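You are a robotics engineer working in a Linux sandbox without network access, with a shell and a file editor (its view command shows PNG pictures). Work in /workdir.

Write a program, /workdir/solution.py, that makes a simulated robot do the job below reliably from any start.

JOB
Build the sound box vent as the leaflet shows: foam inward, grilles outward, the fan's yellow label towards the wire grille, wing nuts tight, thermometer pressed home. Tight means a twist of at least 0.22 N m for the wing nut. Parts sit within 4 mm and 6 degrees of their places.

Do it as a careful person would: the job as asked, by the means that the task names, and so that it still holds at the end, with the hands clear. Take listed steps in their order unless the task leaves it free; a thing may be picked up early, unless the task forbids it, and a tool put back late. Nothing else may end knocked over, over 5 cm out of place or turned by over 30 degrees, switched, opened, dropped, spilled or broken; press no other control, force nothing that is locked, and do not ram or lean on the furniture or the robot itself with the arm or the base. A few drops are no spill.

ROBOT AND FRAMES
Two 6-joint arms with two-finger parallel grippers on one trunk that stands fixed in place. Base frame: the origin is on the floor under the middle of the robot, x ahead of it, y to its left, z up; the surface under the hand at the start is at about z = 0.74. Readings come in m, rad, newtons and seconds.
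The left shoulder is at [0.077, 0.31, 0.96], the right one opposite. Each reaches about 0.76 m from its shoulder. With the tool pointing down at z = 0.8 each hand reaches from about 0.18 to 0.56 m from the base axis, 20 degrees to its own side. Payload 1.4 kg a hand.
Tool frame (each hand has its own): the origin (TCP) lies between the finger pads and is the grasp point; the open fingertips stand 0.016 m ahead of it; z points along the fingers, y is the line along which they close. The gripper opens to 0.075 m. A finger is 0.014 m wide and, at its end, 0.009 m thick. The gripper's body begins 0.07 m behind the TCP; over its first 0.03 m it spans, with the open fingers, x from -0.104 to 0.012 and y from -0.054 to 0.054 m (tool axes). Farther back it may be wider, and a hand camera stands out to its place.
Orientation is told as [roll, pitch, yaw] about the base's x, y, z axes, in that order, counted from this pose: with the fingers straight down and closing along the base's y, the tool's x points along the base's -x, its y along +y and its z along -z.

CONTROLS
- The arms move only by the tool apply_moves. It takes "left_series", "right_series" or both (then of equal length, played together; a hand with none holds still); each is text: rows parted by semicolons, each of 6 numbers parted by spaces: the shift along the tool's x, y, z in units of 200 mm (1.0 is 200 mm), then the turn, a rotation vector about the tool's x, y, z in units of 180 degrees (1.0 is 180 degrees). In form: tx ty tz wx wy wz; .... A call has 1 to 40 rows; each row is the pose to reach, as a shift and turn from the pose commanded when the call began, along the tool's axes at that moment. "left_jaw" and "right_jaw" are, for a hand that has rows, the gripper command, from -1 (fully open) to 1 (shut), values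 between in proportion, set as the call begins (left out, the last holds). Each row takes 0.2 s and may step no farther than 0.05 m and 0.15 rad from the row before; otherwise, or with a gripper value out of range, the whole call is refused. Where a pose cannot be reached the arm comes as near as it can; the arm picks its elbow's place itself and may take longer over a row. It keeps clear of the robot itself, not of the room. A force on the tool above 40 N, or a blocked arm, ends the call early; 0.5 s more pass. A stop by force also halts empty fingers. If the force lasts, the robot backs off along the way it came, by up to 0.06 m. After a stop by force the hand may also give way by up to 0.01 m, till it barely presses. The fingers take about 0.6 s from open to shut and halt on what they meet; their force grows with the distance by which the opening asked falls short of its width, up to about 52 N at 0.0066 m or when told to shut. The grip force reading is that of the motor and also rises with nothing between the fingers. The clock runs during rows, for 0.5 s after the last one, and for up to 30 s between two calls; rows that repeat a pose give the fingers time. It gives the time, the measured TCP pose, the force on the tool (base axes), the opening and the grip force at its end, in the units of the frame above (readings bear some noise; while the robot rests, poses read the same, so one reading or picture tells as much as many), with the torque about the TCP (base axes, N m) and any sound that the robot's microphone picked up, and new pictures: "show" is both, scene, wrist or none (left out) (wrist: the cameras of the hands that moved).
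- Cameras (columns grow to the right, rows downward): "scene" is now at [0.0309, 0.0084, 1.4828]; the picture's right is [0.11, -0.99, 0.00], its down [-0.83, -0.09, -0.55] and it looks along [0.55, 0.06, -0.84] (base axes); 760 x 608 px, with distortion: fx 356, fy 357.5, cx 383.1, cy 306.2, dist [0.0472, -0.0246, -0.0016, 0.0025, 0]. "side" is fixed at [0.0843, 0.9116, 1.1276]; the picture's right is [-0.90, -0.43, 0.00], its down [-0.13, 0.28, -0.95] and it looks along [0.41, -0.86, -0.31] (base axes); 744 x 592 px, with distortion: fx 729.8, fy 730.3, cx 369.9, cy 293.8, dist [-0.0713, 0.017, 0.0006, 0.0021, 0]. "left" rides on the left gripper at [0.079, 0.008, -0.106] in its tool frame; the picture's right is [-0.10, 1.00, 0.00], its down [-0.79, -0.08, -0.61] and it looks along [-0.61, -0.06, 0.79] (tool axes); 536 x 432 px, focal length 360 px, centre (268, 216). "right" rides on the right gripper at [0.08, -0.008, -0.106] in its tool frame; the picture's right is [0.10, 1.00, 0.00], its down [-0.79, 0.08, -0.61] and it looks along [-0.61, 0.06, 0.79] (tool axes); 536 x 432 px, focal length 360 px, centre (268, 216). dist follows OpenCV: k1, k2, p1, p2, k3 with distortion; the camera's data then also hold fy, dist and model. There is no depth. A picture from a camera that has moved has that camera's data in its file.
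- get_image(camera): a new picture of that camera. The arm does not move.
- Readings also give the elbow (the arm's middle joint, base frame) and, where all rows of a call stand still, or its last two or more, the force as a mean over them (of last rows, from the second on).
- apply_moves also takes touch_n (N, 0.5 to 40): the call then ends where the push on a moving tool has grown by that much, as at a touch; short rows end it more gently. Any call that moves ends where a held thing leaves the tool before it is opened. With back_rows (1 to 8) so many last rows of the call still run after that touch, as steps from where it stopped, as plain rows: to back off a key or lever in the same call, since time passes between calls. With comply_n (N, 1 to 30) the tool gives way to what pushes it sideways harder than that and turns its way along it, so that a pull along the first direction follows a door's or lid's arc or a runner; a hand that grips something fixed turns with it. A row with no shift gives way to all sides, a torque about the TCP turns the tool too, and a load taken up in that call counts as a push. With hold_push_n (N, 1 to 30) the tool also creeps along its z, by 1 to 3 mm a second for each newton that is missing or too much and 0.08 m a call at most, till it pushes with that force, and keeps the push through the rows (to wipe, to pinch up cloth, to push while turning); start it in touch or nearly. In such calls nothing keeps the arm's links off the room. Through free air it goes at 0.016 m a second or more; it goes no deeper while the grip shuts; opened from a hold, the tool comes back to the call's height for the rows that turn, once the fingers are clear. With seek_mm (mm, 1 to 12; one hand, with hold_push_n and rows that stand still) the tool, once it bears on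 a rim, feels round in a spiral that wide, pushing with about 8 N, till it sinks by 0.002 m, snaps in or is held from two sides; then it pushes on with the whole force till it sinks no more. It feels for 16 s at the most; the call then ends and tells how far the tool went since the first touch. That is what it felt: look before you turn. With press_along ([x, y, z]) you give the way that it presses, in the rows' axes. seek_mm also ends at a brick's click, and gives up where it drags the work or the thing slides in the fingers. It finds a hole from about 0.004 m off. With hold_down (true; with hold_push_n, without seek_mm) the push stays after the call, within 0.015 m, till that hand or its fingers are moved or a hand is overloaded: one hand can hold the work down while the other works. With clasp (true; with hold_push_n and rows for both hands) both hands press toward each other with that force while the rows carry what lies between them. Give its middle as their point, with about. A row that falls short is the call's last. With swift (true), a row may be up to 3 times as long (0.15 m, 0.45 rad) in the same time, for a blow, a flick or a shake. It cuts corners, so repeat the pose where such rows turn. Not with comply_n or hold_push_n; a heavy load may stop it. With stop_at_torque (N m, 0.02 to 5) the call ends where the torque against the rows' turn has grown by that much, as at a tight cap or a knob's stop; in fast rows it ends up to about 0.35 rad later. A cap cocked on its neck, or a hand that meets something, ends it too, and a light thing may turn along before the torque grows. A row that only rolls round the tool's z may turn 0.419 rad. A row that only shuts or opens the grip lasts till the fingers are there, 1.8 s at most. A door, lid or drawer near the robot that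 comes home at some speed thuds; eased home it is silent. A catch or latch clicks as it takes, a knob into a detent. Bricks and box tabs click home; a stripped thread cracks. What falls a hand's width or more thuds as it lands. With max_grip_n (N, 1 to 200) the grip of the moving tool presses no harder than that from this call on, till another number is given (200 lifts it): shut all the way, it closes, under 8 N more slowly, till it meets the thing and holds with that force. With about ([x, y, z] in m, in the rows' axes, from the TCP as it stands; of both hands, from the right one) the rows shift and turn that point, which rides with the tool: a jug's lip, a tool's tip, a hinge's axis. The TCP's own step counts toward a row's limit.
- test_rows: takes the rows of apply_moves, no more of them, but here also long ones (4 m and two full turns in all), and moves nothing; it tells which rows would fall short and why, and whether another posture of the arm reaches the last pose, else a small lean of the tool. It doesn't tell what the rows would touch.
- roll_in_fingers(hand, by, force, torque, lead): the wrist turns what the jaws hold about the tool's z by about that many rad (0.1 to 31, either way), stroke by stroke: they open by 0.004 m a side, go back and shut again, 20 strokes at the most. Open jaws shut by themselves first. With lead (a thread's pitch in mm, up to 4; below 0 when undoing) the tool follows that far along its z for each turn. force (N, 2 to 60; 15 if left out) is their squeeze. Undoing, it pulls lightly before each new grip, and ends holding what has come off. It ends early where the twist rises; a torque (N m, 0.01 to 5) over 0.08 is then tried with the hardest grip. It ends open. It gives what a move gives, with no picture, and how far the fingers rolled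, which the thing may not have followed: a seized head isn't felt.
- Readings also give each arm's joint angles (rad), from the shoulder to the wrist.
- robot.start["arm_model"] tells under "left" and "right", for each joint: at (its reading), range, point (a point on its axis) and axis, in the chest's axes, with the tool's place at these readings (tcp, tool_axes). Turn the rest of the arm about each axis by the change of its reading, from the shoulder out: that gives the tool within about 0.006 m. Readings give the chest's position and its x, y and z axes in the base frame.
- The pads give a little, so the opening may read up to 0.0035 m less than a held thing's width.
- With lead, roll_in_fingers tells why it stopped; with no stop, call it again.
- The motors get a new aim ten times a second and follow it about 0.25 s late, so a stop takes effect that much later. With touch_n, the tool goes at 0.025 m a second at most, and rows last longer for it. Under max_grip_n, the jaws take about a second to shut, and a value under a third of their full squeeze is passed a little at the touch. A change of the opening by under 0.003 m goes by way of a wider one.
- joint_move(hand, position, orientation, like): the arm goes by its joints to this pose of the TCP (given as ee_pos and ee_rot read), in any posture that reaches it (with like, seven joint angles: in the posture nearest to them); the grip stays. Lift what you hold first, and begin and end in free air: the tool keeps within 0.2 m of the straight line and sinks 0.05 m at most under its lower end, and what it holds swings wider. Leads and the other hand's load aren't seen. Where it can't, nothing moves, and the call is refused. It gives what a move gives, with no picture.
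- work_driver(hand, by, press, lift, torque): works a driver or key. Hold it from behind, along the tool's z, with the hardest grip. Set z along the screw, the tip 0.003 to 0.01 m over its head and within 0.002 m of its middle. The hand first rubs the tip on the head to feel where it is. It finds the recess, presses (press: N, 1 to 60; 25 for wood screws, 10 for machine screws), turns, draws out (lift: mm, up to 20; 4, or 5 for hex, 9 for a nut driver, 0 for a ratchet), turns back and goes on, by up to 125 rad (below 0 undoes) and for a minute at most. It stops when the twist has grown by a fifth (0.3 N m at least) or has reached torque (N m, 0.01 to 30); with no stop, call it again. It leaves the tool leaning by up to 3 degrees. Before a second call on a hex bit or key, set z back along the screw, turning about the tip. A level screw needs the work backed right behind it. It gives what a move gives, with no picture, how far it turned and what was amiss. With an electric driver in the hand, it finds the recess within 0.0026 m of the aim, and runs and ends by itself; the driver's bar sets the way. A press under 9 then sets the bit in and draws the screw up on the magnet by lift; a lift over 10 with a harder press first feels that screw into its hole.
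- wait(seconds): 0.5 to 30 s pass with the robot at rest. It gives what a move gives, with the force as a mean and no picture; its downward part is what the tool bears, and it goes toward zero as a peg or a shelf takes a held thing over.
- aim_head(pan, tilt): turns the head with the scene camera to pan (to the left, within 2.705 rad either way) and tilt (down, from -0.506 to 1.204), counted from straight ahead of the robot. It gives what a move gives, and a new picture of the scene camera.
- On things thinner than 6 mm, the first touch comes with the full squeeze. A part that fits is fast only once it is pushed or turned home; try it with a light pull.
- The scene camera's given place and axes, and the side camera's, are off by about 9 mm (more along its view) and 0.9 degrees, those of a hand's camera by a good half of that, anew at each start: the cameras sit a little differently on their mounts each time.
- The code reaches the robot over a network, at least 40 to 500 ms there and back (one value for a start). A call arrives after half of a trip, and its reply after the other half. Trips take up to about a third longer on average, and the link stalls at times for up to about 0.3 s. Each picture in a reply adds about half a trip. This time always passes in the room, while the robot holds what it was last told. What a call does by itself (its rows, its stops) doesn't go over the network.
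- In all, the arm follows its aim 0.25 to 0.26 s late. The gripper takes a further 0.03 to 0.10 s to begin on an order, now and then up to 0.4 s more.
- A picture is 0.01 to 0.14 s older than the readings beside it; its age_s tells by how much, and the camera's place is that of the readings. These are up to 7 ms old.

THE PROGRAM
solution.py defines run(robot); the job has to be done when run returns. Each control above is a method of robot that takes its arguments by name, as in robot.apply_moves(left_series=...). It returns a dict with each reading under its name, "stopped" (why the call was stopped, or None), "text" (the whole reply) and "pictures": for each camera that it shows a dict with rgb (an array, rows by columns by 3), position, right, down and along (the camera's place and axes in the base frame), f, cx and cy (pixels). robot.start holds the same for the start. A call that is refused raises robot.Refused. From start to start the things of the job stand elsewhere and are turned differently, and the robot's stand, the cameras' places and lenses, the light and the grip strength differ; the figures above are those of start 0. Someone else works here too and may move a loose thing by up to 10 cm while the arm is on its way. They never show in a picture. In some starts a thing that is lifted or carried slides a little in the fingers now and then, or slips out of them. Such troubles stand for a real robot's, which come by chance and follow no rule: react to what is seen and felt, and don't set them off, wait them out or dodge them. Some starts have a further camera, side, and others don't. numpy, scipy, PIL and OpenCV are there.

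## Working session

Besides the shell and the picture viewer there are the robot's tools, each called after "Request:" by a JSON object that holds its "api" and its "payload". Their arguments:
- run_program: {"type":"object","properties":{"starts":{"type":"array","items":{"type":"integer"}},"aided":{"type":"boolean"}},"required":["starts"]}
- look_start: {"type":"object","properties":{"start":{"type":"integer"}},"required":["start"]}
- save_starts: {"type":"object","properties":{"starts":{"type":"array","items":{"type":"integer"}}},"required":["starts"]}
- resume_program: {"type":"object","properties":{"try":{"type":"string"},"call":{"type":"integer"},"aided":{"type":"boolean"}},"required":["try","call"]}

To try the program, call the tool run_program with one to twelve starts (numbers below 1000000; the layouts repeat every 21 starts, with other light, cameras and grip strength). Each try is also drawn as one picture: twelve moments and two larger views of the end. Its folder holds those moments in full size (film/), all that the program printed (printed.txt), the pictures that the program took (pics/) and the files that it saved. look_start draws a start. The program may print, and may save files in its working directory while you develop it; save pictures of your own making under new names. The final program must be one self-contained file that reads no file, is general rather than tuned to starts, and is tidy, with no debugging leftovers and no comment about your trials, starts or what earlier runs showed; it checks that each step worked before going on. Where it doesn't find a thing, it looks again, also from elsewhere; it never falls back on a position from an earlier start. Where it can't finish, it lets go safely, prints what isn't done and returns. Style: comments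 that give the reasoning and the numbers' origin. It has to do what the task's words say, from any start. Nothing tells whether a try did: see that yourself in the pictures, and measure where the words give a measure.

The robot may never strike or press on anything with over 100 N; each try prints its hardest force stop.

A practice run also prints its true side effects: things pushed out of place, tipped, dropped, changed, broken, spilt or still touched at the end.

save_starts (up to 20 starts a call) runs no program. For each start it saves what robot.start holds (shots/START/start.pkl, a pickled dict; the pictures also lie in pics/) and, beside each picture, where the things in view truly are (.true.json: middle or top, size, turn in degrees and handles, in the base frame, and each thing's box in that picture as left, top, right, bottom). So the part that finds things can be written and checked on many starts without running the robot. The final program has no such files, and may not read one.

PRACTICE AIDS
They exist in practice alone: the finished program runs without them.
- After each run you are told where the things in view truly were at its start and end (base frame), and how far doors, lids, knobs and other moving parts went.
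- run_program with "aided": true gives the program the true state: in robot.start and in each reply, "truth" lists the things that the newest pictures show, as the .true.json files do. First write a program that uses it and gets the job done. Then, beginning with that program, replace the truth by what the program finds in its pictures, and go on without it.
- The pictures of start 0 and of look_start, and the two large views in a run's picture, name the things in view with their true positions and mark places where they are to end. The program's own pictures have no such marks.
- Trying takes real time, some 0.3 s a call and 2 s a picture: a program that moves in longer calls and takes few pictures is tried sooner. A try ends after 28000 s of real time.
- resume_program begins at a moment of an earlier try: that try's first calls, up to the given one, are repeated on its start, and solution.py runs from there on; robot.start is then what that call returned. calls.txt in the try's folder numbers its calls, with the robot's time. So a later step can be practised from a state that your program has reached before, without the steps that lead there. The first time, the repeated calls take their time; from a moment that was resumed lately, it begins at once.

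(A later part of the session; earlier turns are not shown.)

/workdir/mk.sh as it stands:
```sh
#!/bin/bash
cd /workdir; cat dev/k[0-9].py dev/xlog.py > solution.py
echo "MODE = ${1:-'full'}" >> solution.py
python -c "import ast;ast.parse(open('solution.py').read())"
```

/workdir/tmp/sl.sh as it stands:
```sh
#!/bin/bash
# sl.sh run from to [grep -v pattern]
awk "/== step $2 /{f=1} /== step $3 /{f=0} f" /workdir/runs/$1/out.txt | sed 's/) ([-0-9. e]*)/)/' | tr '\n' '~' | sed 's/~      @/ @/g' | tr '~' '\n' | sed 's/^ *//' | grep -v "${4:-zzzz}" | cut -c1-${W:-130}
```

```bash
cd /workdir; export OMP_NUM_THREADS=1 OPENBLAS_NUM_THREADS=1; ls shots/19/pics; ls runs | head -70 | tr '\n' ' '; python - <<'EOF'
import cv2,glob
ims=[cv2.imread(f) for f in sorted(glob.glob('/workdir/shots/19/pics/*.png')) if 'scene' in f or 'side' in f]
im=cv2.resize(ims[0][100:450,130:650],None,fx=2.4,fy=2.4,interpolation=cv2.INTER_CUBIC); cv2.imwrite('/workdir/tmp/a.png',im)
EOF
```

```text
000_left.json
000_left.png
000_left.true.json
000_right.json
000_right.png
000_right.true.json
000_scene.json
000_scene.png
000_scene.true.json
000_side.json
000_side.png
000_side.true.json
004_start0 005_start0 006_start13 006_start3 007_start4 008_start42 008_start43 008_start44 008_start45 008_start46 008_start47 008_start48 008_start49 008_start50 008_start51 008_start52 009_start47 010_start42 010_start47 011_start47 012_start47 013_start49 014_start45 014_start49 015_start42 016_start24 016_start34 017_start24 018_start24 018_start34 019_start63 019_start64 019_start65 019_start68 019_start70 019_start71 019_start76 019_start82 020_start45 020_start55 021_start85 021_start87 022_start87 022_start98 023_start108 023_start119 024_start108 025_start133 025_start138 026_start156 026_start159 027_start148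 027_start159 028_start174 028_start180 029_start199 029_start201 030_start216 030_start220 031_start220 033_start234 033_start239 034_start246 034_start248 
```

View /workdir/tmp/a.png

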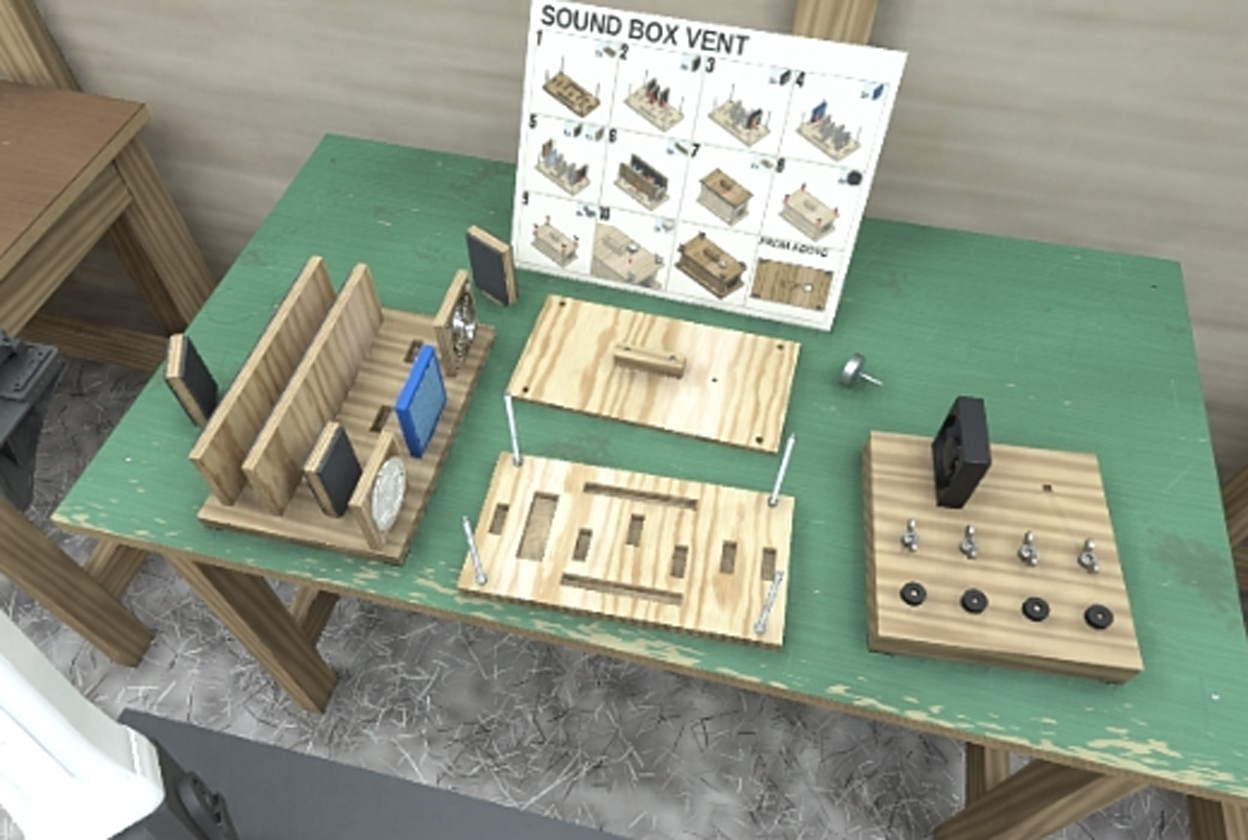

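```bash
cd /workdir; export OMP_NUM_THREADS=1 OPENBLAS_NUM_THREADS=1; (for s in 0 1 2; do for o in 0 ; do echo "S$s O$o $(SEED=$s ONLY="(27,28)" OFF=$o python dev/mock.py 0 19 2>&1 | tail -1 | cut -c1-120)"; done; done) & (for s in 1 2 3; do for o in -4; do echo "S$s O$o $(SEED=$s ONLY="(27,28)" OFF=$o python dev/mock.py 0 19 2>&1 | tail -1| cut -c1-120)"; done; done); wait
```

```text
S1 O-4 19 theR theL [] calls 49 rows 612 cpu 16
S0 O0 19 RAKE theR theL [] calls 55 rows 677 cpu 37
S1 O0 19 theR theL [] calls 49 rows 611 cpu 16
S2 O-4 19 RAKE RAKE theR theL [] calls 57 rows 710 cpu 40
S3 O-4 19 theR theL [] calls 49 rows 613 cpu 17
S2 O0 19 RAKE theR theL [] calls 55 rows 675 cpu 29
```

```bash
cd /workdir; ./mk.sh; cp -r dev tmp/dev_ctx14a; python -m pyflakes solution.py 2>/dev/null | head; tail -30 solution.py
```

```text
    return U(io.BytesIO(zlib.decompress(b))).load()
def snap(job, picture, thing=None):
    R = job.rig.robot; cam = [k for k, a in job.arms.items() if a.camera is picture.camera] or ['scene']
    open('snap_%03d.pkl' % R.n, 'wb').write(pickle.dumps((cam[0], {k: cv2.imencode('.png', v)[1] if k == 'rgb' else v for k, v in R.pic[cam[0]].items()}, dumps(job))))
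    say('      @%d' % R.n) if thing is None else None
NAMES = dict(floor='vent floor', lid='vent lid', baffle='foam baffle', fan='cooling fan', filter='blue dust filter', louvre='louvre panel', grille='wire grille panel', wall='side wall', buffer='rubber buffer', nut='wing nut', thermometer='thermometer')
def tell(job, thing):
    tr = [t for t in job.rig.robot.truth if NAMES[thing.name] in t['name']]
    if tr:
        c = carry(thing.pose, thing.shape.centre); t = min(tr, key=lambda t: np.linalg.norm(t['centre'] - c))
        say('   truth', thing.name, np.array(t['centre']) * 1e3, t['yaw'], t['tilt'], 'belief off', (c - t['centre']) * 1e3)
STEP_CAP = 750
_run, _attempt = run, Job.attempt
def attempt(job, name, step):
    R = job.rig.robot; k = [n for n, _ in job.steps()].index(name)
    if MODE != 'full' and k and k not in MODE: return True
    say('== step', k, name, 'call', R.n, 'cpu', time.process_time(), 't', R.t)
    job.rig.deadline = min(PATIENCE, R.t + STEP_CAP)
    return _attempt(job, name, step)
Job.attempt = attempt
def run(robot):
    R = Logged(robot)
    try:
        _run(R)
        say('== end call', R.n, 't', R.t)
    except Exception:
        say(traceback.format_exc()); raise
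    finally:
        pickle.dump(R.log, open('log.pkl', 'wb'))
MODE = 'full'
```

Request:
{"api": "run_program", "payload": {"starts": [252,271]}}

```text
start 252: the program ran to its end; ended at 3007 s after 1213 calls; force stops 2, the hardest at 40 N; side effects: none; picture: runs/035_start252/film.png
truly, at the start (base frame, m): vent floor middle [0.369, -0.012, 0.807], turned -93.0 degrees; side wall middle [0.454, 0.385, 0.797], turned 1.0 degrees; side wall middle [0.455, 0.33, 0.797], turned 1.0 degrees; foam baffle middle [0.35, 0.269, 0.797], turned 1.0 degrees; foam baffle middle [0.703, 0.308, 0.788], turned 3.0 degrees; foam baffle middle [0.416, 0.515, 0.788], turned -68.0 degrees; louvre panel middle [0.338, 0.21, 0.797], turned 1.0 degrees; wire grille panel middle [0.574, 0.212, 0.797], turned 1.0 degrees; blue dust filter middle [0.456, 0.213, 0.797], turned 1.0 degrees; cooling fan middle [0.611, -0.365, 0.818], turned 33.0 degrees; vent lid middle [0.605, -0.003, 0.755], turned 92.0 degrees; rubber buffer middle [0.444, -0.245, 0.782], turned -86.0 degrees; rubber buffer middle [0.447, -0.3, 0.782], turned -86.0 degrees; rubber buffer middle [0.451, -0.355, 0.782], turned -86.0 degrees; rubber buffer middle [0.454, -0.41, 0.782], turned -86.0 degrees; wing nut middle [0.504, -0.241, 0.787], turned 4.0 degrees
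truly, at the end (base frame, m): vent floor middle [0.368, -0.01, 0.807], turned -94.0 degrees; side wall middle [0.422, -0.014, 0.795], turned 86.0 degrees; side wall middle [0.315, -0.006, 0.795], turned -94.0 degrees; foam baffle middle [0.368, -0.056, 0.788], turned -133.0 degrees; foam baffle middle [0.386, 0.041, 0.795], turned -4.0 degrees; foam baffle middle [0.355, -0.007, 0.795], turned 176.0 degrees; louvre panel middle [0.379, 0.131, 0.795], turned 176.0 degrees; wire grille panel middle [0.358, -0.151, 0.795], turned -4.0 degrees; blue dust filter middle [0.376, 0.09, 0.795], turned -4.0 degrees; cooling fan middle [0.361, -0.108, 0.786], turned -4.0 degrees; vent lid middle [0.367, -0.011, 0.858], turned -94.0 degrees; rubber buffer middle [0.305, 0.133, 0.856], turned 175.0 degrees; rubber buffer middle [0.285, -0.143, 0.856], turned 162.0 degrees; rubber buffer middle [0.431, -0.154, 0.856], turned 174.0 degrees; rubber buffer middle [0.451, 0.122, 0.856], turned 151.0 degrees; wing nut middle [0.285, -0.142, 0.87], turned 54.0 degrees
The vent is built.

start 271: the program ran to its end; ended at 1225 s after 461 calls; force stops 0; side effects: none; picture: runs/035_start271/film.png
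truly, at the start (base frame, m): vent floor middle [0.461, 0.094, 0.807], turned 93.0 degrees; side wall middle [0.545, 0.518, 0.797], turned 1.0 degrees; side wall middle [0.546, 0.463, 0.797], turned 1.0 degrees; foam baffle middle [0.442, 0.4, 0.797], turned 1.0 degrees; foam baffle middle [0.521, 0.605, 0.788], turned 24.0 degrees; foam baffle middle [0.778, 0.343, 0.788], turned 64.0 degrees; louvre panel middle [0.43, 0.341, 0.797], turned 1.0 degrees; wire grille panel middle [0.666, 0.346, 0.797], turned 1.0 degrees; blue dust filter middle [0.548, 0.345, 0.797], turned 1.0 degrees; cooling fan middle [0.603, -0.208, 0.818], turned 6.0 degrees; vent lid middle [0.705, 0.121, 0.755], turned -92.0 degrees; rubber buffer middle [0.455, -0.181, 0.782], turned -84.0 degrees; rubber buffer middle [0.46, -0.235, 0.782], turned -84.0 degrees; rubber buffer middle [0.466, -0.29, 0.782], turned -84.0 degrees; rubber buffer middle [0.471, -0.345, 0.782], turned -84.0 degrees; wing nut middle [0.514, -0.175, 0.787], turned 6.0 degrees
truly, at the end (base frame, m): vent floor middle [0.399, 0.047, 0.807], turned 93.0 degrees; side wall middle [0.519, 0.429, 0.768], turned -59.0 degrees; side wall middle [0.345, 0.044, 0.795], turned -86.0 degrees; foam baffle middle [0.382, 0.094, 0.795], turned 3.0 degrees; foam baffle middle [0.413, 0.046, 0.795], turned 3.0 degrees; foam baffle middle [0.388, -0.006, 0.795], turned 3.0 degrees; louvre panel middle [0.407, -0.094, 0.795], turned 4.0 degrees; wire grille panel middle [0.391, 0.189, 0.795], turned -177.0 degrees; blue dust filter middle [0.405, -0.053, 0.795], turned 4.0 degrees; cooling fan middle [0.393, 0.145, 0.786], turned -177.0 degrees; vent lid middle [0.705, 0.121, 0.755], turned -92.0 degrees; rubber buffer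 middle [0.455, -0.181, 0.782], turned -84.0 degrees; rubber buffer middle [0.46, -0.235, 0.782], turned -84.0 degrees; rubber buffer middle [0.466, -0.29, 0.782], turned -84.0 degrees; rubber buffer middle [0.471, -0.345, 0.782], turned -84.0 degrees; wing nut middle [0.514, -0.175, 0.787], turned 6.0 degrees
side wall 2 of 2: the wall lies flat, and is too wide for the fingers so
side wall 2 of 2: the wall lies flat, and is too wide for the fingers so
Not done: side wall 2 of 2, lid, buffer 1 of 4, buffer 2 of 4, buffer 3 of 4, buffer 4 of 4, wing nut started 1 of 4, wing nut started 2 of 4, wing nut started 3 of 4, wing nut started 4 of 4, wing nut tight 1 of 4, wing nut tight 2 of 4, wing nut tight 3 of 4, wing nut tight 4 of 4, wing nut still tight 1 of 2, wing nut still tight 2 of 2, thermometer.
```

```bash
cd /workdir; grep "== \|TROUBLE\|!!" runs/035_start252/out.txt | cut -c1-140; echo; grep "== \|TROUBLE\|!!" runs/035_start271/out.txt | cut -c1-140
```

```text
== step 0 parts found call 0 cpu 1.01 t 0
== step 1 cameras matched call 4 cpu 38.57 t 6.30
== step 2 floor set ready call 13 cpu 43.84 t 65.50
== step 3 baffle 1 of 3 call 13 cpu 43.84 t 65.50
== step 4 baffle 2 of 3 call 39 cpu 53.32 t 127.70
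== step 5 baffle 3 of 3 call 61 cpu 61.40 t 182.50
== step 6 fan call 84 cpu 74.28 t 239.20
== step 7 filter call 111 cpu 82.97 t 304.80
== step 8 louvre call 137 cpu 88.81 t 361.80
== step 9 grille call 176 cpu 98.50 t 440.80
== step 10 side wall 1 of 2 call 198 cpu 103.54 t 487.50
  TROUBLE the wall does not go home 258
  TROUBLE the wall does not go home 302
== step 11 side wall 2 of 2 call 321 cpu 141.27 t 775.40
  TROUBLE the wall is held up on its way down 359
  TROUBLE the wall is held up on its way down 368
== step 12 lid call 395 cpu 177.65 t 966.40
== step 13 buffer 1 of 4 call 461 cpu 208.65 t 1183.00
  TROUBLE the fingers did not get the buffer 472
   !! 481 stopped stopped in row 3 (right hand): the force on the tool passed its limit at 40 N (the readings are from after the stop); the 
  TROUBLE stopped in row 3 (right hand): the force on the tool passed its limit at 40 N (the readings are from after the stop); the commande
   !! 492 stopped stopped in row 2 (right hand): the force on the tool passed its limit at 40 N (the readings are from after the stop); the 
  TROUBLE stopped in row 2 (right hand): the force on the tool passed its limit at 40 N (the readings are from after the stop); the commande
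== step 14 buffer 2 of 4 call 518 cpu 236.27 t 1330.30
== step 15 buffer 3 of 4 call 542 cpu 241.23 t 1380.20
== step 16 buffer 4 of 4 call 576 cpu 246.02 t 1453.50
== step 17 wing nut started 1 of 4 call 631 cpu 258.80 t 1570.00
== step 18 wing nut started 2 of 4 call 684 cpu 263.05 t 1709.40
== step 19 wing nut started 3 of 4 call 745 cpu 270.31 t 1855.30
== step 20 wing nut started 4 of 4 call 814 cpu 282.97 t 2026.90
== step 21 wing nut tight 1 of 4 call 884 cpu 296.74 t 2207.90
== step 22 wing nut tight 2 of 4 call 916 cpu 301.75 t 2293.10
   !! 932 stopped stopped in row 26 (left hand): the torque grew by the amount asked; the commanded pose is now the measured one
== step 23 wing nut tight 3 of 4 call 968 cpu 307.36 t 2397.00
   !! 984 stopped stopped in row 14 (right hand): the torque grew by the amount asked; the commanded pose is now the measured one
   !! 1002 stopped stopped in row 6 (right hand): the torque grew by the amount asked; the commanded pose is now the measured one
== step 24 wing nut tight 4 of 4 call 1033 cpu 311.48 t 2514.60
   !! 1053 stopped stopped in row 13 (right hand): the torque grew by the amount asked; the commanded pose is now the measured one
== step 25 wing nut still tight 1 of 2 call 1068 cpu 316.85 t 2601.80
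  TROUBLE the fingers did not get the nut 1081
   !! 1095 stopped stopped in row 16 (left hand): the torque grew by the amount asked; the commanded pose is now the measured one
== step 26 wing nut still tight 2 of 2 call 1101 cpu 321.92 t 2664.40
   !! 1120 stopped stopped in row 4 (left hand): the torque grew by the amount asked; the commanded pose is now the measured one
== step 27 thermometer call 1127 cpu 328.04 t 2702.00
  TROUBLE out of reach 1152
  TROUBLE the thermometer is not where it was 1162
   !! 1209 heard snap
== end call 1213 t 3007.00

== step 0 parts found call 0 cpu 1.00 t 0
== step 1 cameras matched call 4 cpu 37.77 t 4.50
== step 2 floor set ready call 13 cpu 43.04 t 64.30
== step 3 baffle 1 of 3 call 26 cpu 46.52 t 87.20
== step 4 baffle 2 of 3 call 46 cpu 56.08 t 133.60
== step 5 baffle 3 of 3 call 72 cpu 66.19 t 184.50
== step 6 fan call 116 cpu 84.56 t 272.60
  TROUBLE the fan does not go home 236
== step 7 filter call 249 cpu 116.05 t 538.10
== step 8 louvre call 269 cpu 120.96 t 575.90
== step 9 grille call 290 cpu 126.50 t 619.70
== step 10 side wall 1 of 2 call 332 cpu 137.21 t 700.80
== step 11 side wall 2 of 2 call 365 cpu 147.59 t 766.90
   !! 399 stopped stopped in row 8 (left hand): the held thing left the tool; the commanded pose is now the measured one
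  TROUBLE stopped in row 8 (left hand): the held thing left the tool; the commanded pose is now the measured one 399
  TROUBLE the wall lies flat, and is too wide for the fingers so 415
  TROUBLE the wall lies flat, and is too wide for the fingers so 419
  TROUBLE the wall lies flat, and is too wide for the fingers so 421
  TROUBLE the wall lies flat, and is too wide for the fingers so 425
  TROUBLE the wall lies flat, and is too wide for the fingers so 427
  TROUBLE the wall lies flat, and is too wide for the fingers so 431
  TROUBLE the wall lies flat, and is too wide for the fingers so 440
  TROUBLE the wall lies flat, and is too wide for the fingers so 444
  TROUBLE the wall lies flat, and is too wide for the fingers so 448
  TROUBLE the wall lies flat, and is too wide for the fingers so 450
  TROUBLE the wall lies flat, and is too wide for the fingers so 454
  TROUBLE the wall lies flat, and is too wide for the fingers so 456
  TROUBLE the wall lies flat, and is too wide for the fingers so 460
== end call 461 t 1224.60
```

```bash
cd /workdir; W=200 tmp/sl.sh 035_start271 11 12 | head -50
```

```text
== step 11 side wall 2 of 2 call 365 cpu 147.59 t 766.90
glance left 0.53 0.76 [-2.3 0.0 0.3] [0.3 0.2 -0.4] @367
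inspect baffle (0.82 0.81) [0.0 -0.0 -0.0] [0.0 0.2 0.2]
inspect baffle (0.78 0.78) [-0.0 0.1 -0.2] [0.0 0.1 -0.2]
inspect baffle (0.79 0.79) [0.4 -0.2 -0.1] [-0.2 -0.1 -0.5]
inspect fan (0.22 0.22) [0.2 0.1 -0.1] [0.1 0.1 -0.1]
inspect filter (0.68 0.68) [-0.1 0.0 -0.3] [0.0 0.1 -0.3]
inspect louvre (0.70 0.72) [0.4 0.3 0.2] [0.3 -0.2 -0.1]
inspect grille (0.56 0.55) [-0.3 2.3 2.1] [2.4 0.6 1.7]
inspect wall (0.85 0.85) [0.1 -0.3 -0.5] [-0.1 0.6 -0.2]
glance right 0.59 0.76 [2.0 1.2 1.2] [0.3 0.4 -0.2] @370
inspect fan (0.80 0.81) [0.1 -0.1 -0.2] [-0.0 0.0 0.3]
plan wall ((left [0.0 2.2 73.0] [0.4 0.0 -0.9] table470,400,-60) (left [60.0 2.2 73.0] [-0.1 -0.0 -1.0] floor442,36,93)) 7.68 3 0
glance left 0.62 0.91 [1.6 2.8 -1.5] [0.2 0.2 -0.2] @373
confirm wall 1 0.77 11564.24 0.94 [0.2 0.3 0.0] [-0.1 -0.2 0.1]
width 0.016 0.0164 grip off [0.4 0.2 -1.1] [-0.2 0.1 -0.0]
lifted 17.84 [-1.6 -0.4 -4.5]
glance left 0.43 0.72 [0.1 -0.9 -0.6] [-0.3 0.1 -0.1] @382
confirm wall 1 0.51 20094.75 0.95 [1.6 0.0 -1.2] [-0.3 -1.3 0.1]
confirm wall 4 0.73 18233.24 0.97 [-2.1 -0.1 -6.6] [-0.2 2.0 -0.1]
down 4.42 [-2.9 -1.8 4.4] [-0.4 0.6 0.2] [0.6 -0.5 9.9]
glance left 0.53 0.75 [-0.7 -0.6 1.1] [0.1 -0.0 0.2] @389
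confirm wall 1 0.75 11282.78 0.95 [-5.1 -1.3 -0.2] [-0.0 0.3 0.1]
lies [-7.5 -3.1 -0.2] [-0.0 0.3 0.1]
plan wall ((left [60.0 2.2 73.0] [-0.1 -0.0 -1.0] floor442,35,93)) 3.32 2 0
glance left 0.54 0.83 [0.7 -0.5 -1.6] [0.4 0.8 -0.2] @391
confirm wall 1 0.86 11877.51 0.91 [-0.2 0.4 -0.0] [0.0 -0.1 -0.1]
width 0.0159 0.0164 grip off [-0.7 2.4 -1.0] [-0.4 0.3 0.0]
!! 399 stopped stopped in row 8 (left hand): the held thing left the tool; the commanded pose is now the measured one
TROUBLE stopped in row 8 (left hand): the held thing left the tool; the commanded pose is now the measured one 399
glance left 0.60 0.83 [1.6 -0.6 -1.2] [0.2 0.0 -0.4] @405
find wall False -0.04019 (0.26 -1945.63 19898.56) 1517 [587.0 300.0 787.3] [-0.0 0.0 1.0] -74.96
find wall False 0.47 (0.26 1685.38 2929.82) 17145 [823.0 63.3 787.7] [0.0 0.0 1.0] -88.97
glance left 0.47 0.89 [0.9 -0.0 0.2] [-0.2 0.2 0.2] @409
find wall False 0.49 (0.27 13967.60 23815.50) 22009 [830.7 69.1 786.3] [0.0 -0.0 1.0] -91.69
glance left 0.44 0.90 [0.8 -0.2 0.2] [-0.0 -0.1 -0.0] @411
find wall False 0.34 (0.22 11512.84 19829.07) 22513 [834.3 64.1 784.6] [0.0 -0.1 1.0] -85.10
glance left 0.55 0.68 [3.2 -0.5 -1.5] [0.4 0.4 -0.0] @413
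find wall False 1.44 (0.65 4075.74 18161.30) 37972 [520.2 418.1 768.7] [-0.9 -0.5 0.0] 120.42
glance left 0.64 0.85 [-1.0 0.6 -0.8] [0.0 0.1 0.0] @415
find wall False 1.89 (0.82 4597.35 28109.29) 40157 [521.4 420.8 762.5] [-0.9 -0.5 0.0] 120.76
TROUBLE the wall lies flat, and is too wide for the fingers so 415
find rack False 3.37 (0.83 17155.97 7391.07) 241 [539.7 416.2 749.2] [0.0 0.0 1.0] 0.35
find tray False 3.25 (0.77 21253.71 9539.32) 13009 [522.4 -272.5 758.8] [0.0 0.0 1.0] 5.12
find floor False 2.46 (0.66 25386.77 16293.94) 7393 [386.6 33.3 806.2] [0.0 0.0 1.0] 92.57
find lid False 3.62 (0.86 13529.36 5967.47) 10753 [693.2 102.6 753.7] [-0.0 0.0 1.0] -92.26
glance left 0.57 0.88 [-0.1 0.4 -0.9] [-0.2 0.1 -0.2] @419
find wall False 2.17 (0.91 4314.03 34193.10) 1157 [521.4 419.4 766.7] [-0.9 -0.5 0.0] 120.39
TROUBLE the wall lies flat, and is too wide for the fingers so 419
glance left 0.58 0.86 [-2.3 0.2 -0.0] [-0.0 -0.1 0.2] @421
```

```bash
cd /workdir; W=150 tmp/sl.sh 035_start252 3 4 ; W=150 tmp/sl.sh 035_start252 10 12 | grep -v "^aim\|^confirm wall 4"; W=150 tmp/sl.sh 035_start252 12 13 | head -32
```

```text
== step 3 baffle 1 of 3 call 13 cpu 43.84 t 65.50
glance left 0.53 0.68 [-2.7 -2.2 -1.0] [-0.1 -0.2 0.3] @15
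find baffle True 2.11 (0.54 15279.04 9185.15) 4905 [340.4 257.4 797.0] [-0.0 0.0 1.0] -179.14
plan baffle ((left [0.0 0.0 72.3] [-0.3 -0.0 -1.0] floor373,-72,177)) 2.66 2 0
glance left 0.54 0.62 [-0.3 0.6 -0.2] [0.3 0.0 -0.2] @17
confirm baffle 1 0.91 11004.07 0.95 [-0.8 -0.3 -0.0] [-0.2 0.1 -0.0]
width 0.0198 0.021 grip off [-0.6 -0.6 0.7] [0.2 -0.0 0.0]
lifted 22.65 [-0.3 -0.3 -1.7]
glance left 0.33 0.75 [0.2 1.9 6.1] [-0.4 0.6 0.1] @25
confirm baffle 1 0.74 17021.46 0.91 [-0.1 -0.1 -3.6] [-0.0 -0.9 0.1]
aim [-1.5 0.8 0.7] [0.1 0.3 0.0]
aim [1.8 -1.8 1.6] [0.3 -0.3 -0.3]
aim [-0.5 -0.1 1.7] [0.1 -0.1 0.3]
down 9.24 [-4.3 0.4 11.5] [0.2 7.7 0.4] [-0.9 -0.1 3.7]
down 9.08 [-3.0 2.0 11.5] [1.1 8.0 -0.4] [-1.9 3.2 2.9]
down 3.96 [0.9 2.1 4.6] [0.3 2.1 1.2] [-1.0 3.8 1.7]
down 3.50 [-0.6 1.1 3.7] [0.2 0.6 -0.3] [-2.6 3.3 1.5]
glance left 0.42 0.77 [3.2 1.9 1.6] [-0.5 0.6 0.3] @39
confirm baffle 1 0.91 10762.19 0.93 [-0.7 0.0 -0.6] [-0.1 -0.0 -0.3]
lies [-0.6 0.0 -0.6] [-0.1 -0.0 -0.3]
== step 10 side wall 1 of 2 call 198 cpu 103.54 t 487.50
glance right 0.54 0.64 [-1.3 1.2 1.8] [-0.1 -0.5 0.3] @201
inspect baffle (0.70 0.72) [0.1 0.8 -1.3] [0.4 -0.0 -0.0]
inspect baffle (0.67 0.67) [0.0 0.1 0.1] [0.2 -0.1 0.3]
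inspect baffle (0.66 0.66) [-0.0 0.6 -1.2] [0.1 0.1 0.1]
inspect fan (0.35 0.36) [-0.2 0.3 -0.8] [-0.1 0.3 -0.5]
inspect filter (0.45 0.45) [-0.3 -0.4 -0.6] [-0.4 0.2 0.0]
inspect louvre (0.64 0.69) [-0.3 0.6 0.6] [0.7 0.2 0.2]
inspect grille (0.58 0.60) [-0.6 0.5 -0.2] [0.4 0.5 0.6]
glance left 0.55 0.65 [-1.0 0.1 1.5] [0.1 -0.3 -0.2] @204
inspect fan (0.64 0.65) [0.0 0.0 -0.3] [0.1 -0.1 -0.2]
plan wall ((left [-60.0 2.2 73.0] [0.1 0.0 -1.0] floor303,-20,-93)) 2.98 2 0
glance left 0.38 0.75 [0.3 -0.4 -1.2] [0.3 -0.0 0.2] @206
confirm wall 1 0.75 11544.14 0.93 [0.1 0.5 0.0] [-0.2 -0.0 0.0]
width 0.0157 0.0164 grip off [-0.6 0.2 -1.1] [0.1 -0.0 -0.1]
lifted 21.06 [0.6 0.3 -3.9]
glance left 0.44 0.67 [-1.1 0.6 2.6] [-0.4 0.2 -0.1] @212
confirm wall 1 0.84 21179.18 0.96 [-2.2 0.1 -2.8] [0.0 1.7 0.1]
glance left 0.33 0.53 [0.7 -2.3 0.5] [0.1 0.4 0.1] @220
confirm wall 1 0.85 20967.52 0.96 [-0.8 0.0 -0.8] [0.0 0.6 0.0]
down 6.54 [3.2 0.1 9.0] [2.9 -2.4 0.1] [0.0 -0.8 0.7]
down 7.12 [2.2 0.5 9.9] [4.0 -2.7 0.3] [-0.7 0.5 -2.1]
down 5.75 [3.5 1.5 9.0] [-0.1 -3.2 -0.1] [-3.5 2.3 3.6]
down 6.86 [4.8 0.0 9.0] [-0.3 -2.0 -0.1] [-2.2 3.9 6.1]
glance left 0.34 0.55 [1.9 -0.3 0.4] [-0.3 0.3 -0.3] @233
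confirm wall 1 0.77 21047.56 0.96 [0.4 -0.0 0.3] [-0.0 -0.3 -0.0]
down 7.35 [2.1 0.4 9.6] [3.2 -2.2 0.2] [0.9 1.4 1.8]
down 6.56 [4.7 0.5 9.5] [4.1 -2.8 0.2] [-1.6 1.9 2.3]
down 6.87 [1.7 2.6 9.7] [0.4 -2.7 -0.2] [-3.0 3.4 3.4]
down 8.39 [4.6 1.6 9.8] [0.3 -1.4 -0.1] [-1.2 4.8 4.7]
down 7.76 [3.6 1.3 10.2] [3.2 -2.4 0.1] [0.2 0.7 2.7]
down 5.84 [3.8 1.9 8.4] [4.4 -2.5 0.5] [-1.7 2.8 1.5]
down 4.76 [5.3 2.8 8.3] [0.3 -3.4 0.0] [-2.7 2.2 3.6]
down 7.93 [7.3 1.6 10.0] [0.2 -2.0 -0.0] [-2.8 4.3 4.2]
glance left 0.38 0.54 [1.2 -0.8 0.4] [-0.3 0.3 -0.2] @252
confirm wall 1 0.84 20997.39 0.97 [-0.3 0.2 -0.2] [-0.0 0.2 0.2]
down 6.36 [4.4 1.3 9.1] [3.6 -2.6 -0.2] [-0.6 0.1 2.6]
down 3.21 [2.7 2.4 6.3] [0.1 -2.9 -0.1] [-2.7 3.0 3.4]
down 6.52 [4.4 1.3 8.1] [0.0 -1.5 -0.1] [-2.6 4.6 3.8]
TROUBLE the wall does not go home 258
plan wall ((left [-59.6 2.2 75.5] [0.2 -0.0 -1.0] floor302,-19,-93)) 2.31 2 0
glance left 0.45 0.68 [-2.3 -1.0 1.2] [-0.1 -0.1 0.2] @261
confirm wall 1 0.86 21117.80 0.98 [0.6 -0.1 0.5] [0.0 -0.5 -0.1]
glance left 0.41 0.60 [2.1 -0.1 -0.7] [-0.2 0.5 -0.4] @267
confirm wall 1 0.84 20925.95 0.97 [-1.2 0.0 -0.9] [0.0 0.9 0.0]
down 10.57 [1.0 0.1 12.1] [3.0 1.4 -0.1] [-0.1 -0.3 3.0]
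down 7.73 [-0.8 0.8 9.5] [4.2 1.7 0.5] [-3.0 4.0 1.8]
down 7.53 [14.7 1.8 6.7] [0.5 -0.8 -0.3] [-2.0 2.7 3.7]
down 9.28 [12.3 3.1 7.2] [1.1 -2.0 -0.3] [0.9 -3.6 2.6]
glance left 0.42 0.60 [2.5 -2.1 0.9] [0.1 0.7 -0.2] @276
confirm wall 1 0.85 21122.27 0.96 [1.1 -0.1 1.1] [0.0 -0.9 -0.1]
down 7.80 [-1.3 0.4 9.6] [3.1 1.7 -0.1] [-0.7 0.7 -0.1]
down 7.67 [-1.2 -1.6 9.0] [3.6 1.3 0.4] [-2.1 3.9 1.1]
down 7.62 [14.7 2.0 6.8] [0.2 -0.8 0.7] [-2.1 2.1 2.1]
down 8.56 [11.2 2.3 6.5] [0.6 -2.0 0.0] [0.6 -4.3 2.4]
down 8.10 [-1.6 -1.4 10.2] [3.0 2.0 0.0] [-0.4 1.3 1.9]
down 6.49 [-0.4 0.8 7.9] [4.0 1.4 -0.1] [-2.5 2.8 0.8]
down 7.36 [16.1 1.9 6.3] [0.7 -1.0 0.2] [-1.6 2.2 4.5]
down 9.07 [10.0 2.3 7.1] [0.7 -1.9 -0.3] [0.4 -2.4 1.4]
glance left 0.38 0.62 [1.0 -1.4 0.6] [0.1 0.3 -0.1] @295
confirm wall 1 0.85 21379.00 0.96 [1.1 0.0 1.0] [0.0 -0.9 -0.0]
down 7.75 [-0.4 1.1 9.7] [3.1 1.9 0.1] [0.5 1.7 2.5]
down 6.97 [0.4 1.8 8.5] [4.4 1.5 0.0] [-1.5 3.0 2.8]
down 7.58 [15.2 0.2 6.6] [0.2 -1.0 0.2] [-3.6 3.6 4.9]
down 7.71 [6.3 2.1 6.4] [0.8 -1.2 0.1] [0.7 -1.7 1.6]
TROUBLE the wall does not go home 302
find rack False 3.05 (0.67 41015.41 17625.57) 241 [446.6 287.4 749.2] [-0.0 0.0 1.0] 0.88
find tray False 3.29 (0.77 25018.03 11089.44) 12961 [518.3 -335.6 758.5] [0.0 -0.0 1.0] 3.94
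find floor False 2.84 (0.70 34446.90 17150.48) 10993 [359.2 -23.5 806.4] [-0.0 0.0 1.0] -93.44
find lid False 3.57 (0.83 18419.72 7851.90) 11377 [596.6 -14.7 754.2] [-0.0 -0.0 1.0] 92.39
plan wall ((left [-59.5 2.2 75.1] [0.2 -0.0 -1.0] floor302,-20,-93)) 2.32 2 0
glance left 0.46 0.69 [-1.6 -0.8 1.4] [-0.4 0.1 0.2] @307
confirm wall 1 0.86 21667.84 0.97 [1.4 0.0 1.1] [0.0 -1.1 0.0]
glance left 0.35 0.54 [1.1 -2.2 0.7] [0.3 0.5 0.0] @313
confirm wall 1 0.84 21528.44 0.96 [0.5 0.0 0.4] [0.0 -0.4 -0.0]
down 6.21 [3.3 -0.4 8.5] [3.0 -2.2 0.1] [0.1 -0.8 0.3]
down 1.37 [-2.6 0.2 3.1] [0.4 -1.7 -0.1] [-2.8 1.1 0.4]
down -0.69 [-0.7 -0.8 -0.6] [-0.1 -0.1 -0.2] [-2.3 3.2 -1.3]
glance left 0.45 0.63 [2.3 -0.1 -0.2] [0.3 0.4 -0.3] @321
confirm wall 1 0.76 11893.83 0.95 [0.1 0.1 0.0] [-0.1 0.2 0.0]
lies [0.1 0.1 0.0] [-0.1 0.2 0.0]
== step 11 side wall 2 of 2 call 321 cpu 141.27 t 775.40
glance right 0.56 0.62 [-1.4 -0.4 0.4] [0.2 -0.4 0.3] @324
inspect baffle (0.63 0.64) [0.0 0.6 -1.3] [0.3 -0.3 -0.2]
inspect baffle (0.52 0.52) [-0.0 -0.0 0.1] [0.2 -0.2 0.1]
inspect baffle (0.66 0.66) [0.1 0.5 -0.1] [0.2 -0.1 0.2]
inspect fan (0.51 0.53) [0.6 0.4 -0.7] [0.1 -0.7 -0.3]
inspect filter (0.30 0.29) [-0.4 -0.4 -0.6] [-0.3 0.2 0.3]
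inspect louvre (0.41 0.53) [-0.1 0.3 0.6] [-2.6 1.5 0.1]
inspect grille (0.69 0.70) [0.1 0.3 0.4] [0.6 -0.2 -0.4]
inspect wall (0.80 0.79) [0.1 -0.1 0.1] [-0.0 1.7 -0.2]
glance right 0.55 0.63 [1.7 0.5 0.8] [-0.2 0.6 -0.2] @326
inspect filter (0.57 0.59) [-0.3 -0.4 -0.1] [-0.5 0.3 0.5]
plan wall ((left [0.0 2.2 73.0] [0.0 0.0 -1.0] table420,300,100) (left [0.0 2.2 73.0] [-0.4 -0.0 -0.9] floor415,-27,87)) 7.12 3 0
glance left 0.61 0.84 [-1.9 2.6 -1.5] [0.3 -0.4 0.1] @329
confirm wall 1 0.78 11783.52 0.94 [0.4 0.3 0.1] [-0.1 -0.2 0.1]
width 0.0159 0.0164 grip off [2.7 -0.6 1.5] [0.1 0.6 -0.1]
lifted 17.59 [0.6 -0.1 -3.2]
glance left 0.54 0.84 [-2.4 -1.2 -0.4] [0.7 0.4 -0.2] @338
confirm wall 1 0.80 23656.64 0.95 [-0.5 -0.0 -0.8] [-0.0 0.4 -0.1]
down -0.14 [2.6 0.1 -0.1] [0.4 0.1 0.4] [-1.1 1.9 5.5]
glance left 0.60 0.87 [-0.2 3.4 -0.2] [-0.7 0.2 0.1] @343
confirm wall 1 0.78 14481.50 0.92 [3.0 3.3 0.0] [-0.1 -0.1 0.3]
lies [5.7 3.5 0.0] [-0.1 -0.1 0.3]
plan wall ((left [12.0 2.2 73.0] [-0.3 -0.0 -1.0] floor415,-27,87)) 3.10 2 0
glance left 0.51 0.68 [0.5 -0.7 -0.6] [-0.6 0.3 -0.2] @345
confirm wall 1 0.73 13208.88 0.96 [-3.7 -0.2 0.1] [-0.0 0.1 -0.1]
width 0.016 0.0164 grip off [0.5 -0.4 0.5] [0.3 0.4 -0.0]
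glance left 0.41 0.56 [-4.0 3.7 -5.2] [-1.3 -1.0 0.4] @353
confirm wall 1 0.74 30961.87 0.97 [0.3 0.0 -0.3] [-0.0 -0.2 -0.1]
TROUBLE the wall is held up on its way down 359
plan wall ((left [12.3 2.1 72.6] [-0.3 0.0 -1.0] floor415,-27,87)) 2.83 2 0
glance left 0.46 0.56 [-2.4 0.1 -3.2] [-0.7 -0.3 0.3] @362
confirm wall 1 0.74 27371.82 0.98 [-1.7 0.2 0.2] [-0.1 1.4 -0.7]
TROUBLE the wall is held up on its way down 368
find rack False 3.38 (0.76 33760.94 14225.60) 241 [446.8 287.4 749.4] [-0.0 0.0 1.0] 0.79
find tray False 3.34 (0.78 24930.27 11027.56) 12961 [518.4 -335.7 758.5] [0.0 -0.0 1.0] 3.93
find floor False 2.64 (0.63 37105.89 19261.58) 10993 [359.7 -23.6 806.2] [0.0 -0.0 1.0] -93.43
find lid False 3.61 (0.84 18401.65 7851.62) 11473 [596.9 -14.9 754.1] [-0.0 -0.0 1.0] 92.34
plan wall ((left [12.2 2.0 72.7] [-0.2 -0.0 -1.0] floor415,-27,87)) 3.02 2 0
glance left 0.51 0.55 [-1.0 -0.1 0.3] [-0.3 0.2 0.1] @373
confirm wall 1 0.79 27905.19 0.94 [-2.0 0.0 0.3] [0.0 1.6 0.1]
loosened after 0.46 0.46
glance left 0.36 0.46 [2.0 0.1 -0.7] [0.2 0.5 -0.3] @382
confirm wall 1 0.71 28730.16 0.99 [-2.3 0.2 0.7] [0.0 1.9 -0.5]
down 11.74 [-11.5 -6.0 14.5] [1.2 2.7 -0.5] [2.0 -4.4 12.1]
down 4.33 [-0.9 -1.1 6.2] [3.2 1.8 -0.7] [1.9 -3.1 10.9]
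down 5.38 [3.3 -2.6 6.6] [-1.2 1.2 -0.4] [3.3 -3.8 1.7]
down -0.44 [1.1 -0.6 -1.5] [-0.4 -1.0 -0.5] [-4.1 4.1 4.5]
glance left 0.44 0.53 [1.8 -3.0 2.2] [0.7 0.7 -0.1] @395
confirm wall 1 0.71 12538.76 0.97 [-0.0 -0.1 -0.3] [0.1 0.2 -0.2]
lies [-0.0 -0.1 -0.3] [0.1 0.2 -0.2]
== step 12 lid call 395 cpu 177.65 t 966.40
glance right 0.55 0.54 [-0.8 0.6 0.5] [0.1 -0.4 0.1] @398
inspect baffle (0.03646 0.15) [0.2 1.6 0.9] [-3.1 8.9 0.8]
inspect baffle (0.57 0.57) [-0.0 -0.1 0.6] [-0.0 0.1 0.2]
inspect baffle (0.61 0.61) [-0.1 0.2 -0.2] [0.1 -0.1 0.7]
inspect fan (0.35 0.37) [-0.4 0.1 -0.3] [-0.3 0.1 -0.1]
inspect filter (0.35 0.34) [-0.1 -0.4 -0.4] [-0.4 -0.1 0.1]
inspect louvre (0.35 0.39) [1.7 0.6 1.7] [0.9 -1.5 -1.0]
inspect grille (0.28 0.33) [1.9 -0.6 -0.1] [0.0 -1.0 -0.3]
inspect wall (0.74 0.74) [0.1 -0.1 0.1] [-0.1 1.4 -0.3]
inspect wall (0.62 0.63) [0.0 -0.4 -0.1] [-0.2 1.0 -0.2]
glance left 0.55 0.56 [-0.8 0.9 1.0] [-0.0 -0.2 -0.4] @401
inspect baffle (0.03506 0.20) [0.2 1.5 0.8] [-7.9 5.8 0.6]
inspect fan (0.36 0.37) [0.0 0.4 -0.2] [-0.2 0.1 -0.1]
inspect filter (0.42 0.41) [0.0 0.1 0.1] [0.2 -0.3 -0.0]
inspect louvre (0.52 0.52) [0.8 -0.2 -0.4] [-0.2 -0.4 -1.1]
inspect grille (0 0) [0.0 0.0 0.0] [0.0 0.0 0.0]
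glance right 0.58 0.55 [-2.4 0.4 1.3] [-0.2 -0.1 -0.1] @404
inspect baffle (0.04595 0.08993) [-0.3 -1.0 -1.5] [-0.2 9.3 -1.1]
inspect fan (0.31 0.32) [-0.3 0.6 -0.6] [1.0 -0.1 -0.4]
inspect grille (0.70 0.70) [-0.0 0.0 0.0] [-0.0 -0.2 0.0]
glance left 0.56 0.53 [-1.7 1.1 1.9] [0.0 -0.2 -0.2] @407
inspect baffle (0.03401 0.14) [-0.3 0.6 -1.2] [13.6 4.0 -0.7]
inspect fan (0.30 0.32) [-0.1 0.1 -0.6] [-0.3 0.1 -0.2]
glance right 0.57 0.57 [-0.2 0.4 -0.4] [0.0 0.1 0.0] @410
inspect baffle (0.08805 0.13) [-0.1 0.2 -1.2] [-10.9 0.9 -0.3]
inspect fan (0.42 0.42) [-0.1 -0.2 -0.6] [-0.1 0.2 -0.2]
glance left 0.58 0.53 [-0.4 -1.5 1.8] [0.3 0.6 0.1] @413
inspect baffle (0.09699 0.09182) [-0.5 0.0 -0.1] [0.4 -3.9 -1.2]
glance right 0.59 0.59 [2.0 -0.4 -1.7] [0.1 0.4 -0.3] @416
find lid False 3.21 (0.78 123285.15 52491.89) 10513 [597.3 -15.3 754.1] [-0.0 -0.0 1.0] 92.33
plan lid ((left [-3.0 0.0 32.0] [-0.5 -0.0 -0.8] rack406,287,-39) (left [-3.0 0.0 28.0] [0.1 0.0 -1.0] floor360,-24,-93)) 9.06 3 -8.00
```

```bash
cd /workdir; python - <<'EOF'
import pickle,numpy as np
np.set_printoptions(suppress=True,precision=3,linewidth=200)
for run,a,b in (('035_start271',373,401),('034_start246',250,282)):
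    L=pickle.load(open(f'/workdir/runs/{run}/log.pkl','rb'))
    for n,name,k,o in L:
        if a<=n<=b and 'left_ee_pos' in o:
            print(n,o['t'],len(k.get('left_series','').split(';')),k.get('left_jaw'),np.array(o['left_ee_pos']),np.array(o['left_ee_rot']),o['left_grip_width'],o['left_grasp_force'],np.array(o['left_wrist_force']),o.get('heard',''),(o['stopped'] or '')[:50])
    print()
EOF
```

```text
374 806.9 2 None [0.547 0.518 0.867] [ 0.024 -0.421  0.004] 0.0416 0.1 [0.9 0.1 1.5]  
375 807.9 2 None [0.546 0.515 0.865] [ 0.017 -0.414  0.009] 0.0416 0.0 [-0.8  0.5  1. ]  
376 809.3 4 None [0.549 0.516 0.839] [ 0.023 -0.433  0.003] 0.0416 0.1 [-0.5 -0.1  1.6]  
377 810.3 2 None [0.546 0.516 0.833] [ 0.021 -0.415  0.007] 0.0416 0.0 [-0.4 -0.4  1.3]  
378 811.5 2 1.0 [0.546 0.516 0.833] [ 0.023 -0.415  0.007] 0.016 58.6 [-1.7 -0.5  1.9]  
379 813.1 5 None [0.547 0.516 0.846] [ 0.026 -0.414  0.004] 0.0158 59.0 [0.2 1.4 0.3]  
380 814.1 2 None [0.547 0.516 0.85 ] [ 0.026 -0.412  0.004] 0.0158 58.9 [-1.6 -0.4 -4.5]  
381 817.5 14 1.0 [0.478 0.413 0.854] [ 0.004 -0.4   -1.049] 0.0158 58.8 [-0.7  1.4  2.6]  
383 820.3 2 None [0.477 0.416 0.855] [ 0.    -0.415 -1.045] 0.0158 59.0 [-4.3 -1.6 -1.3]  
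384 821.3 2 None [0.478 0.417 0.855] [-0.003 -0.417 -1.045] 0.0158 59.4 [-3.2 -2.1  1.1]  
385 823.0 5 None [0.478 0.416 0.853] [-0.002 -0.426 -1.045] 0.0158 59.1 [ 0.6 -0.5  9.9]  
386 823.8 1 None [0.479 0.416 0.854] [-0.002 -0.426 -1.047] 0.0158 59.3 [-0.1 -0.5  1.7]  
387 825.0 2 -0.08800000000000008 [0.479 0.416 0.854] [-0.002 -0.426 -1.046] 0.0409 0.0 [-0.6  0.   0. ]  
388 826.6 5 None [0.48  0.416 0.894] [ 0.007 -0.428 -1.051] 0.0409 0.0 [ 0.8  0.  -0.5]  
390 838.1 40 -0.10400000000000009 [0.505 0.366 0.884] [-0.003 -0.166  2.096] 0.0409 0.1 [-0.7  1.   0.9]  
392 839.9 2 None [0.507 0.37  0.876] [-0.016 -0.166  2.096] 0.0409 0.0 [0.  0.  1.6]  
393 840.9 2 None [0.503 0.368 0.876] [ 0.003 -0.18   2.091] 0.0409 0.1 [-4.3 -0.5 -1.4]  
394 842.3 4 None [0.506 0.368 0.843] [ 0.    -0.162  2.091] 0.0409 0.1 [-0.4  0.3  0.2]  
395 843.3 2 None [0.508 0.368 0.843] [-0.012 -0.17   2.091] 0.0409 0.1 [ 4.3  1.1 -0.1]  
396 844.3 2 None [0.502 0.367 0.841] [ 0.009 -0.168  2.091] 0.0409 0.1 [ 3.   0.4 -0.5]  
397 845.5 2 1.0 [0.499 0.366 0.841] [ 0.021 -0.166  2.087] 0.0159 58.8 [0.8 0.3 0.2]  
398 846.7 3 None [0.498 0.365 0.848] [ 0.033 -0.167  2.085] 0.0159 59.1 [ 0.5  0.6 -3.1]  
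399 848.8 40 1.0 [0.496 0.326 0.924] [ 0.056 -0.121  1.758] 0.0001 37.8 [ 1.2  0.8 -0.5]  stopped in row 8 (left hand): the held thing left 
400 850.2 2 0.09333333333333327 [0.5   0.329 0.923] [ 0.038 -0.122  1.789] 0.0341 0.0 [ 2.8 -0.4  1.2]  
401 851.4 3 None [0.507 0.33  0.948] [ 0.009 -0.119  1.793] 0.0341 0.0 [-3.6  0.2 -1.2]  

250 642.4 1 None [0.249 0.479 1.025] [ 0.002 -0.117  0.503] 0.0409 0.1 [1.1 0.7 1. ]  
251 646.2 15 -0.10400000000000009 [0.448 0.445 0.882] [ 0.009 -0.169  0.028] 0.0409 0.1 [-0.8 -0.2  1.2]  
253 648.8 3 None [0.446 0.445 0.87 ] [ 0.019 -0.163  0.033] 0.0409 0.0 [0.2 1.1 1.4]  
254 649.9 2 None [0.446 0.444 0.87 ] [ 0.023 -0.157  0.03 ] 0.0409 0.1 [-3.8 -0.2 -0.2]  
255 651.4 4 None [0.445 0.443 0.836] [ 0.017 -0.152  0.026] 0.0409 0.2 [-0.2  0.9  0.7]  
256 652.6 2 None [0.445 0.445 0.833] [ 0.021 -0.154  0.033] 0.0409 0.0 [0.6 0.  0.4]  
257 653.7 2 None [0.446 0.444 0.834] [ 0.017 -0.15   0.03 ] 0.0409 0.0 [-4.2 -1.7 -0.7]  
258 655.2 2 1.0 [0.446 0.443 0.834] [ 0.016 -0.147  0.026] 0.016 52.6 [-3.5 -0.6  0.4]  
259 656.7 4 None [0.446 0.443 0.852] [ 0.011 -0.138  0.028] 0.016 53.2 [ 0.6  0.6 -3.9]  
260 663.1 28 1.0 [0.409 0.338 0.85 ] [ 0.009 -0.157  1.745] 0.016 52.9 [-0.1  1.  -1.6]  
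262 665.5 2 None [0.41  0.338 0.845] [ 0.012 -0.171  1.74 ] 0.016 53.5 [-4.2  0.3 -2.1]  
263 666.6 2 None [0.411 0.337 0.848] [ 0.006 -0.174  1.74 ] 0.016 53.3 [ 1.1  0.5 -2.9]  
264 668.1 4 None [0.413 0.338 0.844] [ 0.004 -0.173  1.738] 0.016 52.9 [-0.3  0.4  6.5]  
265 669.0 1 None [0.413 0.337 0.845] [ 0.004 -0.173  1.737] 0.016 53.1 [-2.  -0.2  0.1]  
266 670.4 2 -0.09333333333333349 [0.413 0.338 0.845] [ 0.002 -0.173  1.738] 0.0409 0.1 [-0.1  0.2 -0.2]  
267 672.1 5 None [0.415 0.337 0.89 ] [-0.017 -0.173  1.74 ] 0.0409 0.0 [-0.8 -0.1 -1.7]  
269 683.8 38 -0.10400000000000009 [0.406 0.338 0.884] [ 0.009 -0.408 -1.414] 0.0409 0.0 [-0.4 -1.6  0.5]  
271 687.2 2 None [0.412 0.335 0.879] [ 0.012 -0.405 -1.41 ] 0.0409 0.0 [-2.5 -0.5  0. ]  
272 688.4 2 None [0.413 0.335 0.878] [ 0.011 -0.401 -1.409] 0.0409 0.1 [-0.9  0.3  0.7]  
273 689.9 4 None [0.41  0.336 0.843] [-0.003 -0.403 -1.398] 0.0409 0.2 [-0.2 -0.4  0.8]  
274 691.0 2 None [0.413 0.335 0.843] [ 0.01  -0.403 -1.409] 0.0409 0.1 [2.8 1.2 0.3]  
275 692.2 2 None [0.413 0.335 0.842] [ 0.013 -0.403 -1.405] 0.0409 0.0 [ 2.6  0.7 -0.9]  
276 693.5 2 1.0 [0.412 0.335 0.842] [ 0.011 -0.403 -1.403] 0.0161 52.9 [1.9 0.8 0.3]  
277 694.8 3 None [0.412 0.335 0.85 ] [ 0.003 -0.403 -1.4  ] 0.0161 53.0 [ 0.1 -0.1 -3.2]  
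278 697.2 25 1.0 [0.459 0.275 0.972] [ 0.014 -0.395 -1.45 ] 0.0 30.9 [2.9 0.6 0.2]  stopped in row 8 (left hand): the held thing left 
279 698.6 2 0.09333333333333327 [0.462 0.276 0.972] [ 0.037 -0.396 -1.461] 0.0338 0.0 [3.3 0.3 1.2]  
280 699.8 2 None [0.462 0.276 0.972] [ 0.037 -0.396 -1.461] 0.0338 0.0 [ 3.5 -0.4  0.6]  
281 700.7 1 None [0.462 0.276 0.972] [ 0.035 -0.396 -1.46 ] 0.0338 0.0 [-0.5 -0.2  0.3]  
282 705.1 18 -1.0 [0.349 0.257 0.952] [-0.005 -0.378  0.101] 0.0749 0.1 [2.4 0.7 0.5]  
```

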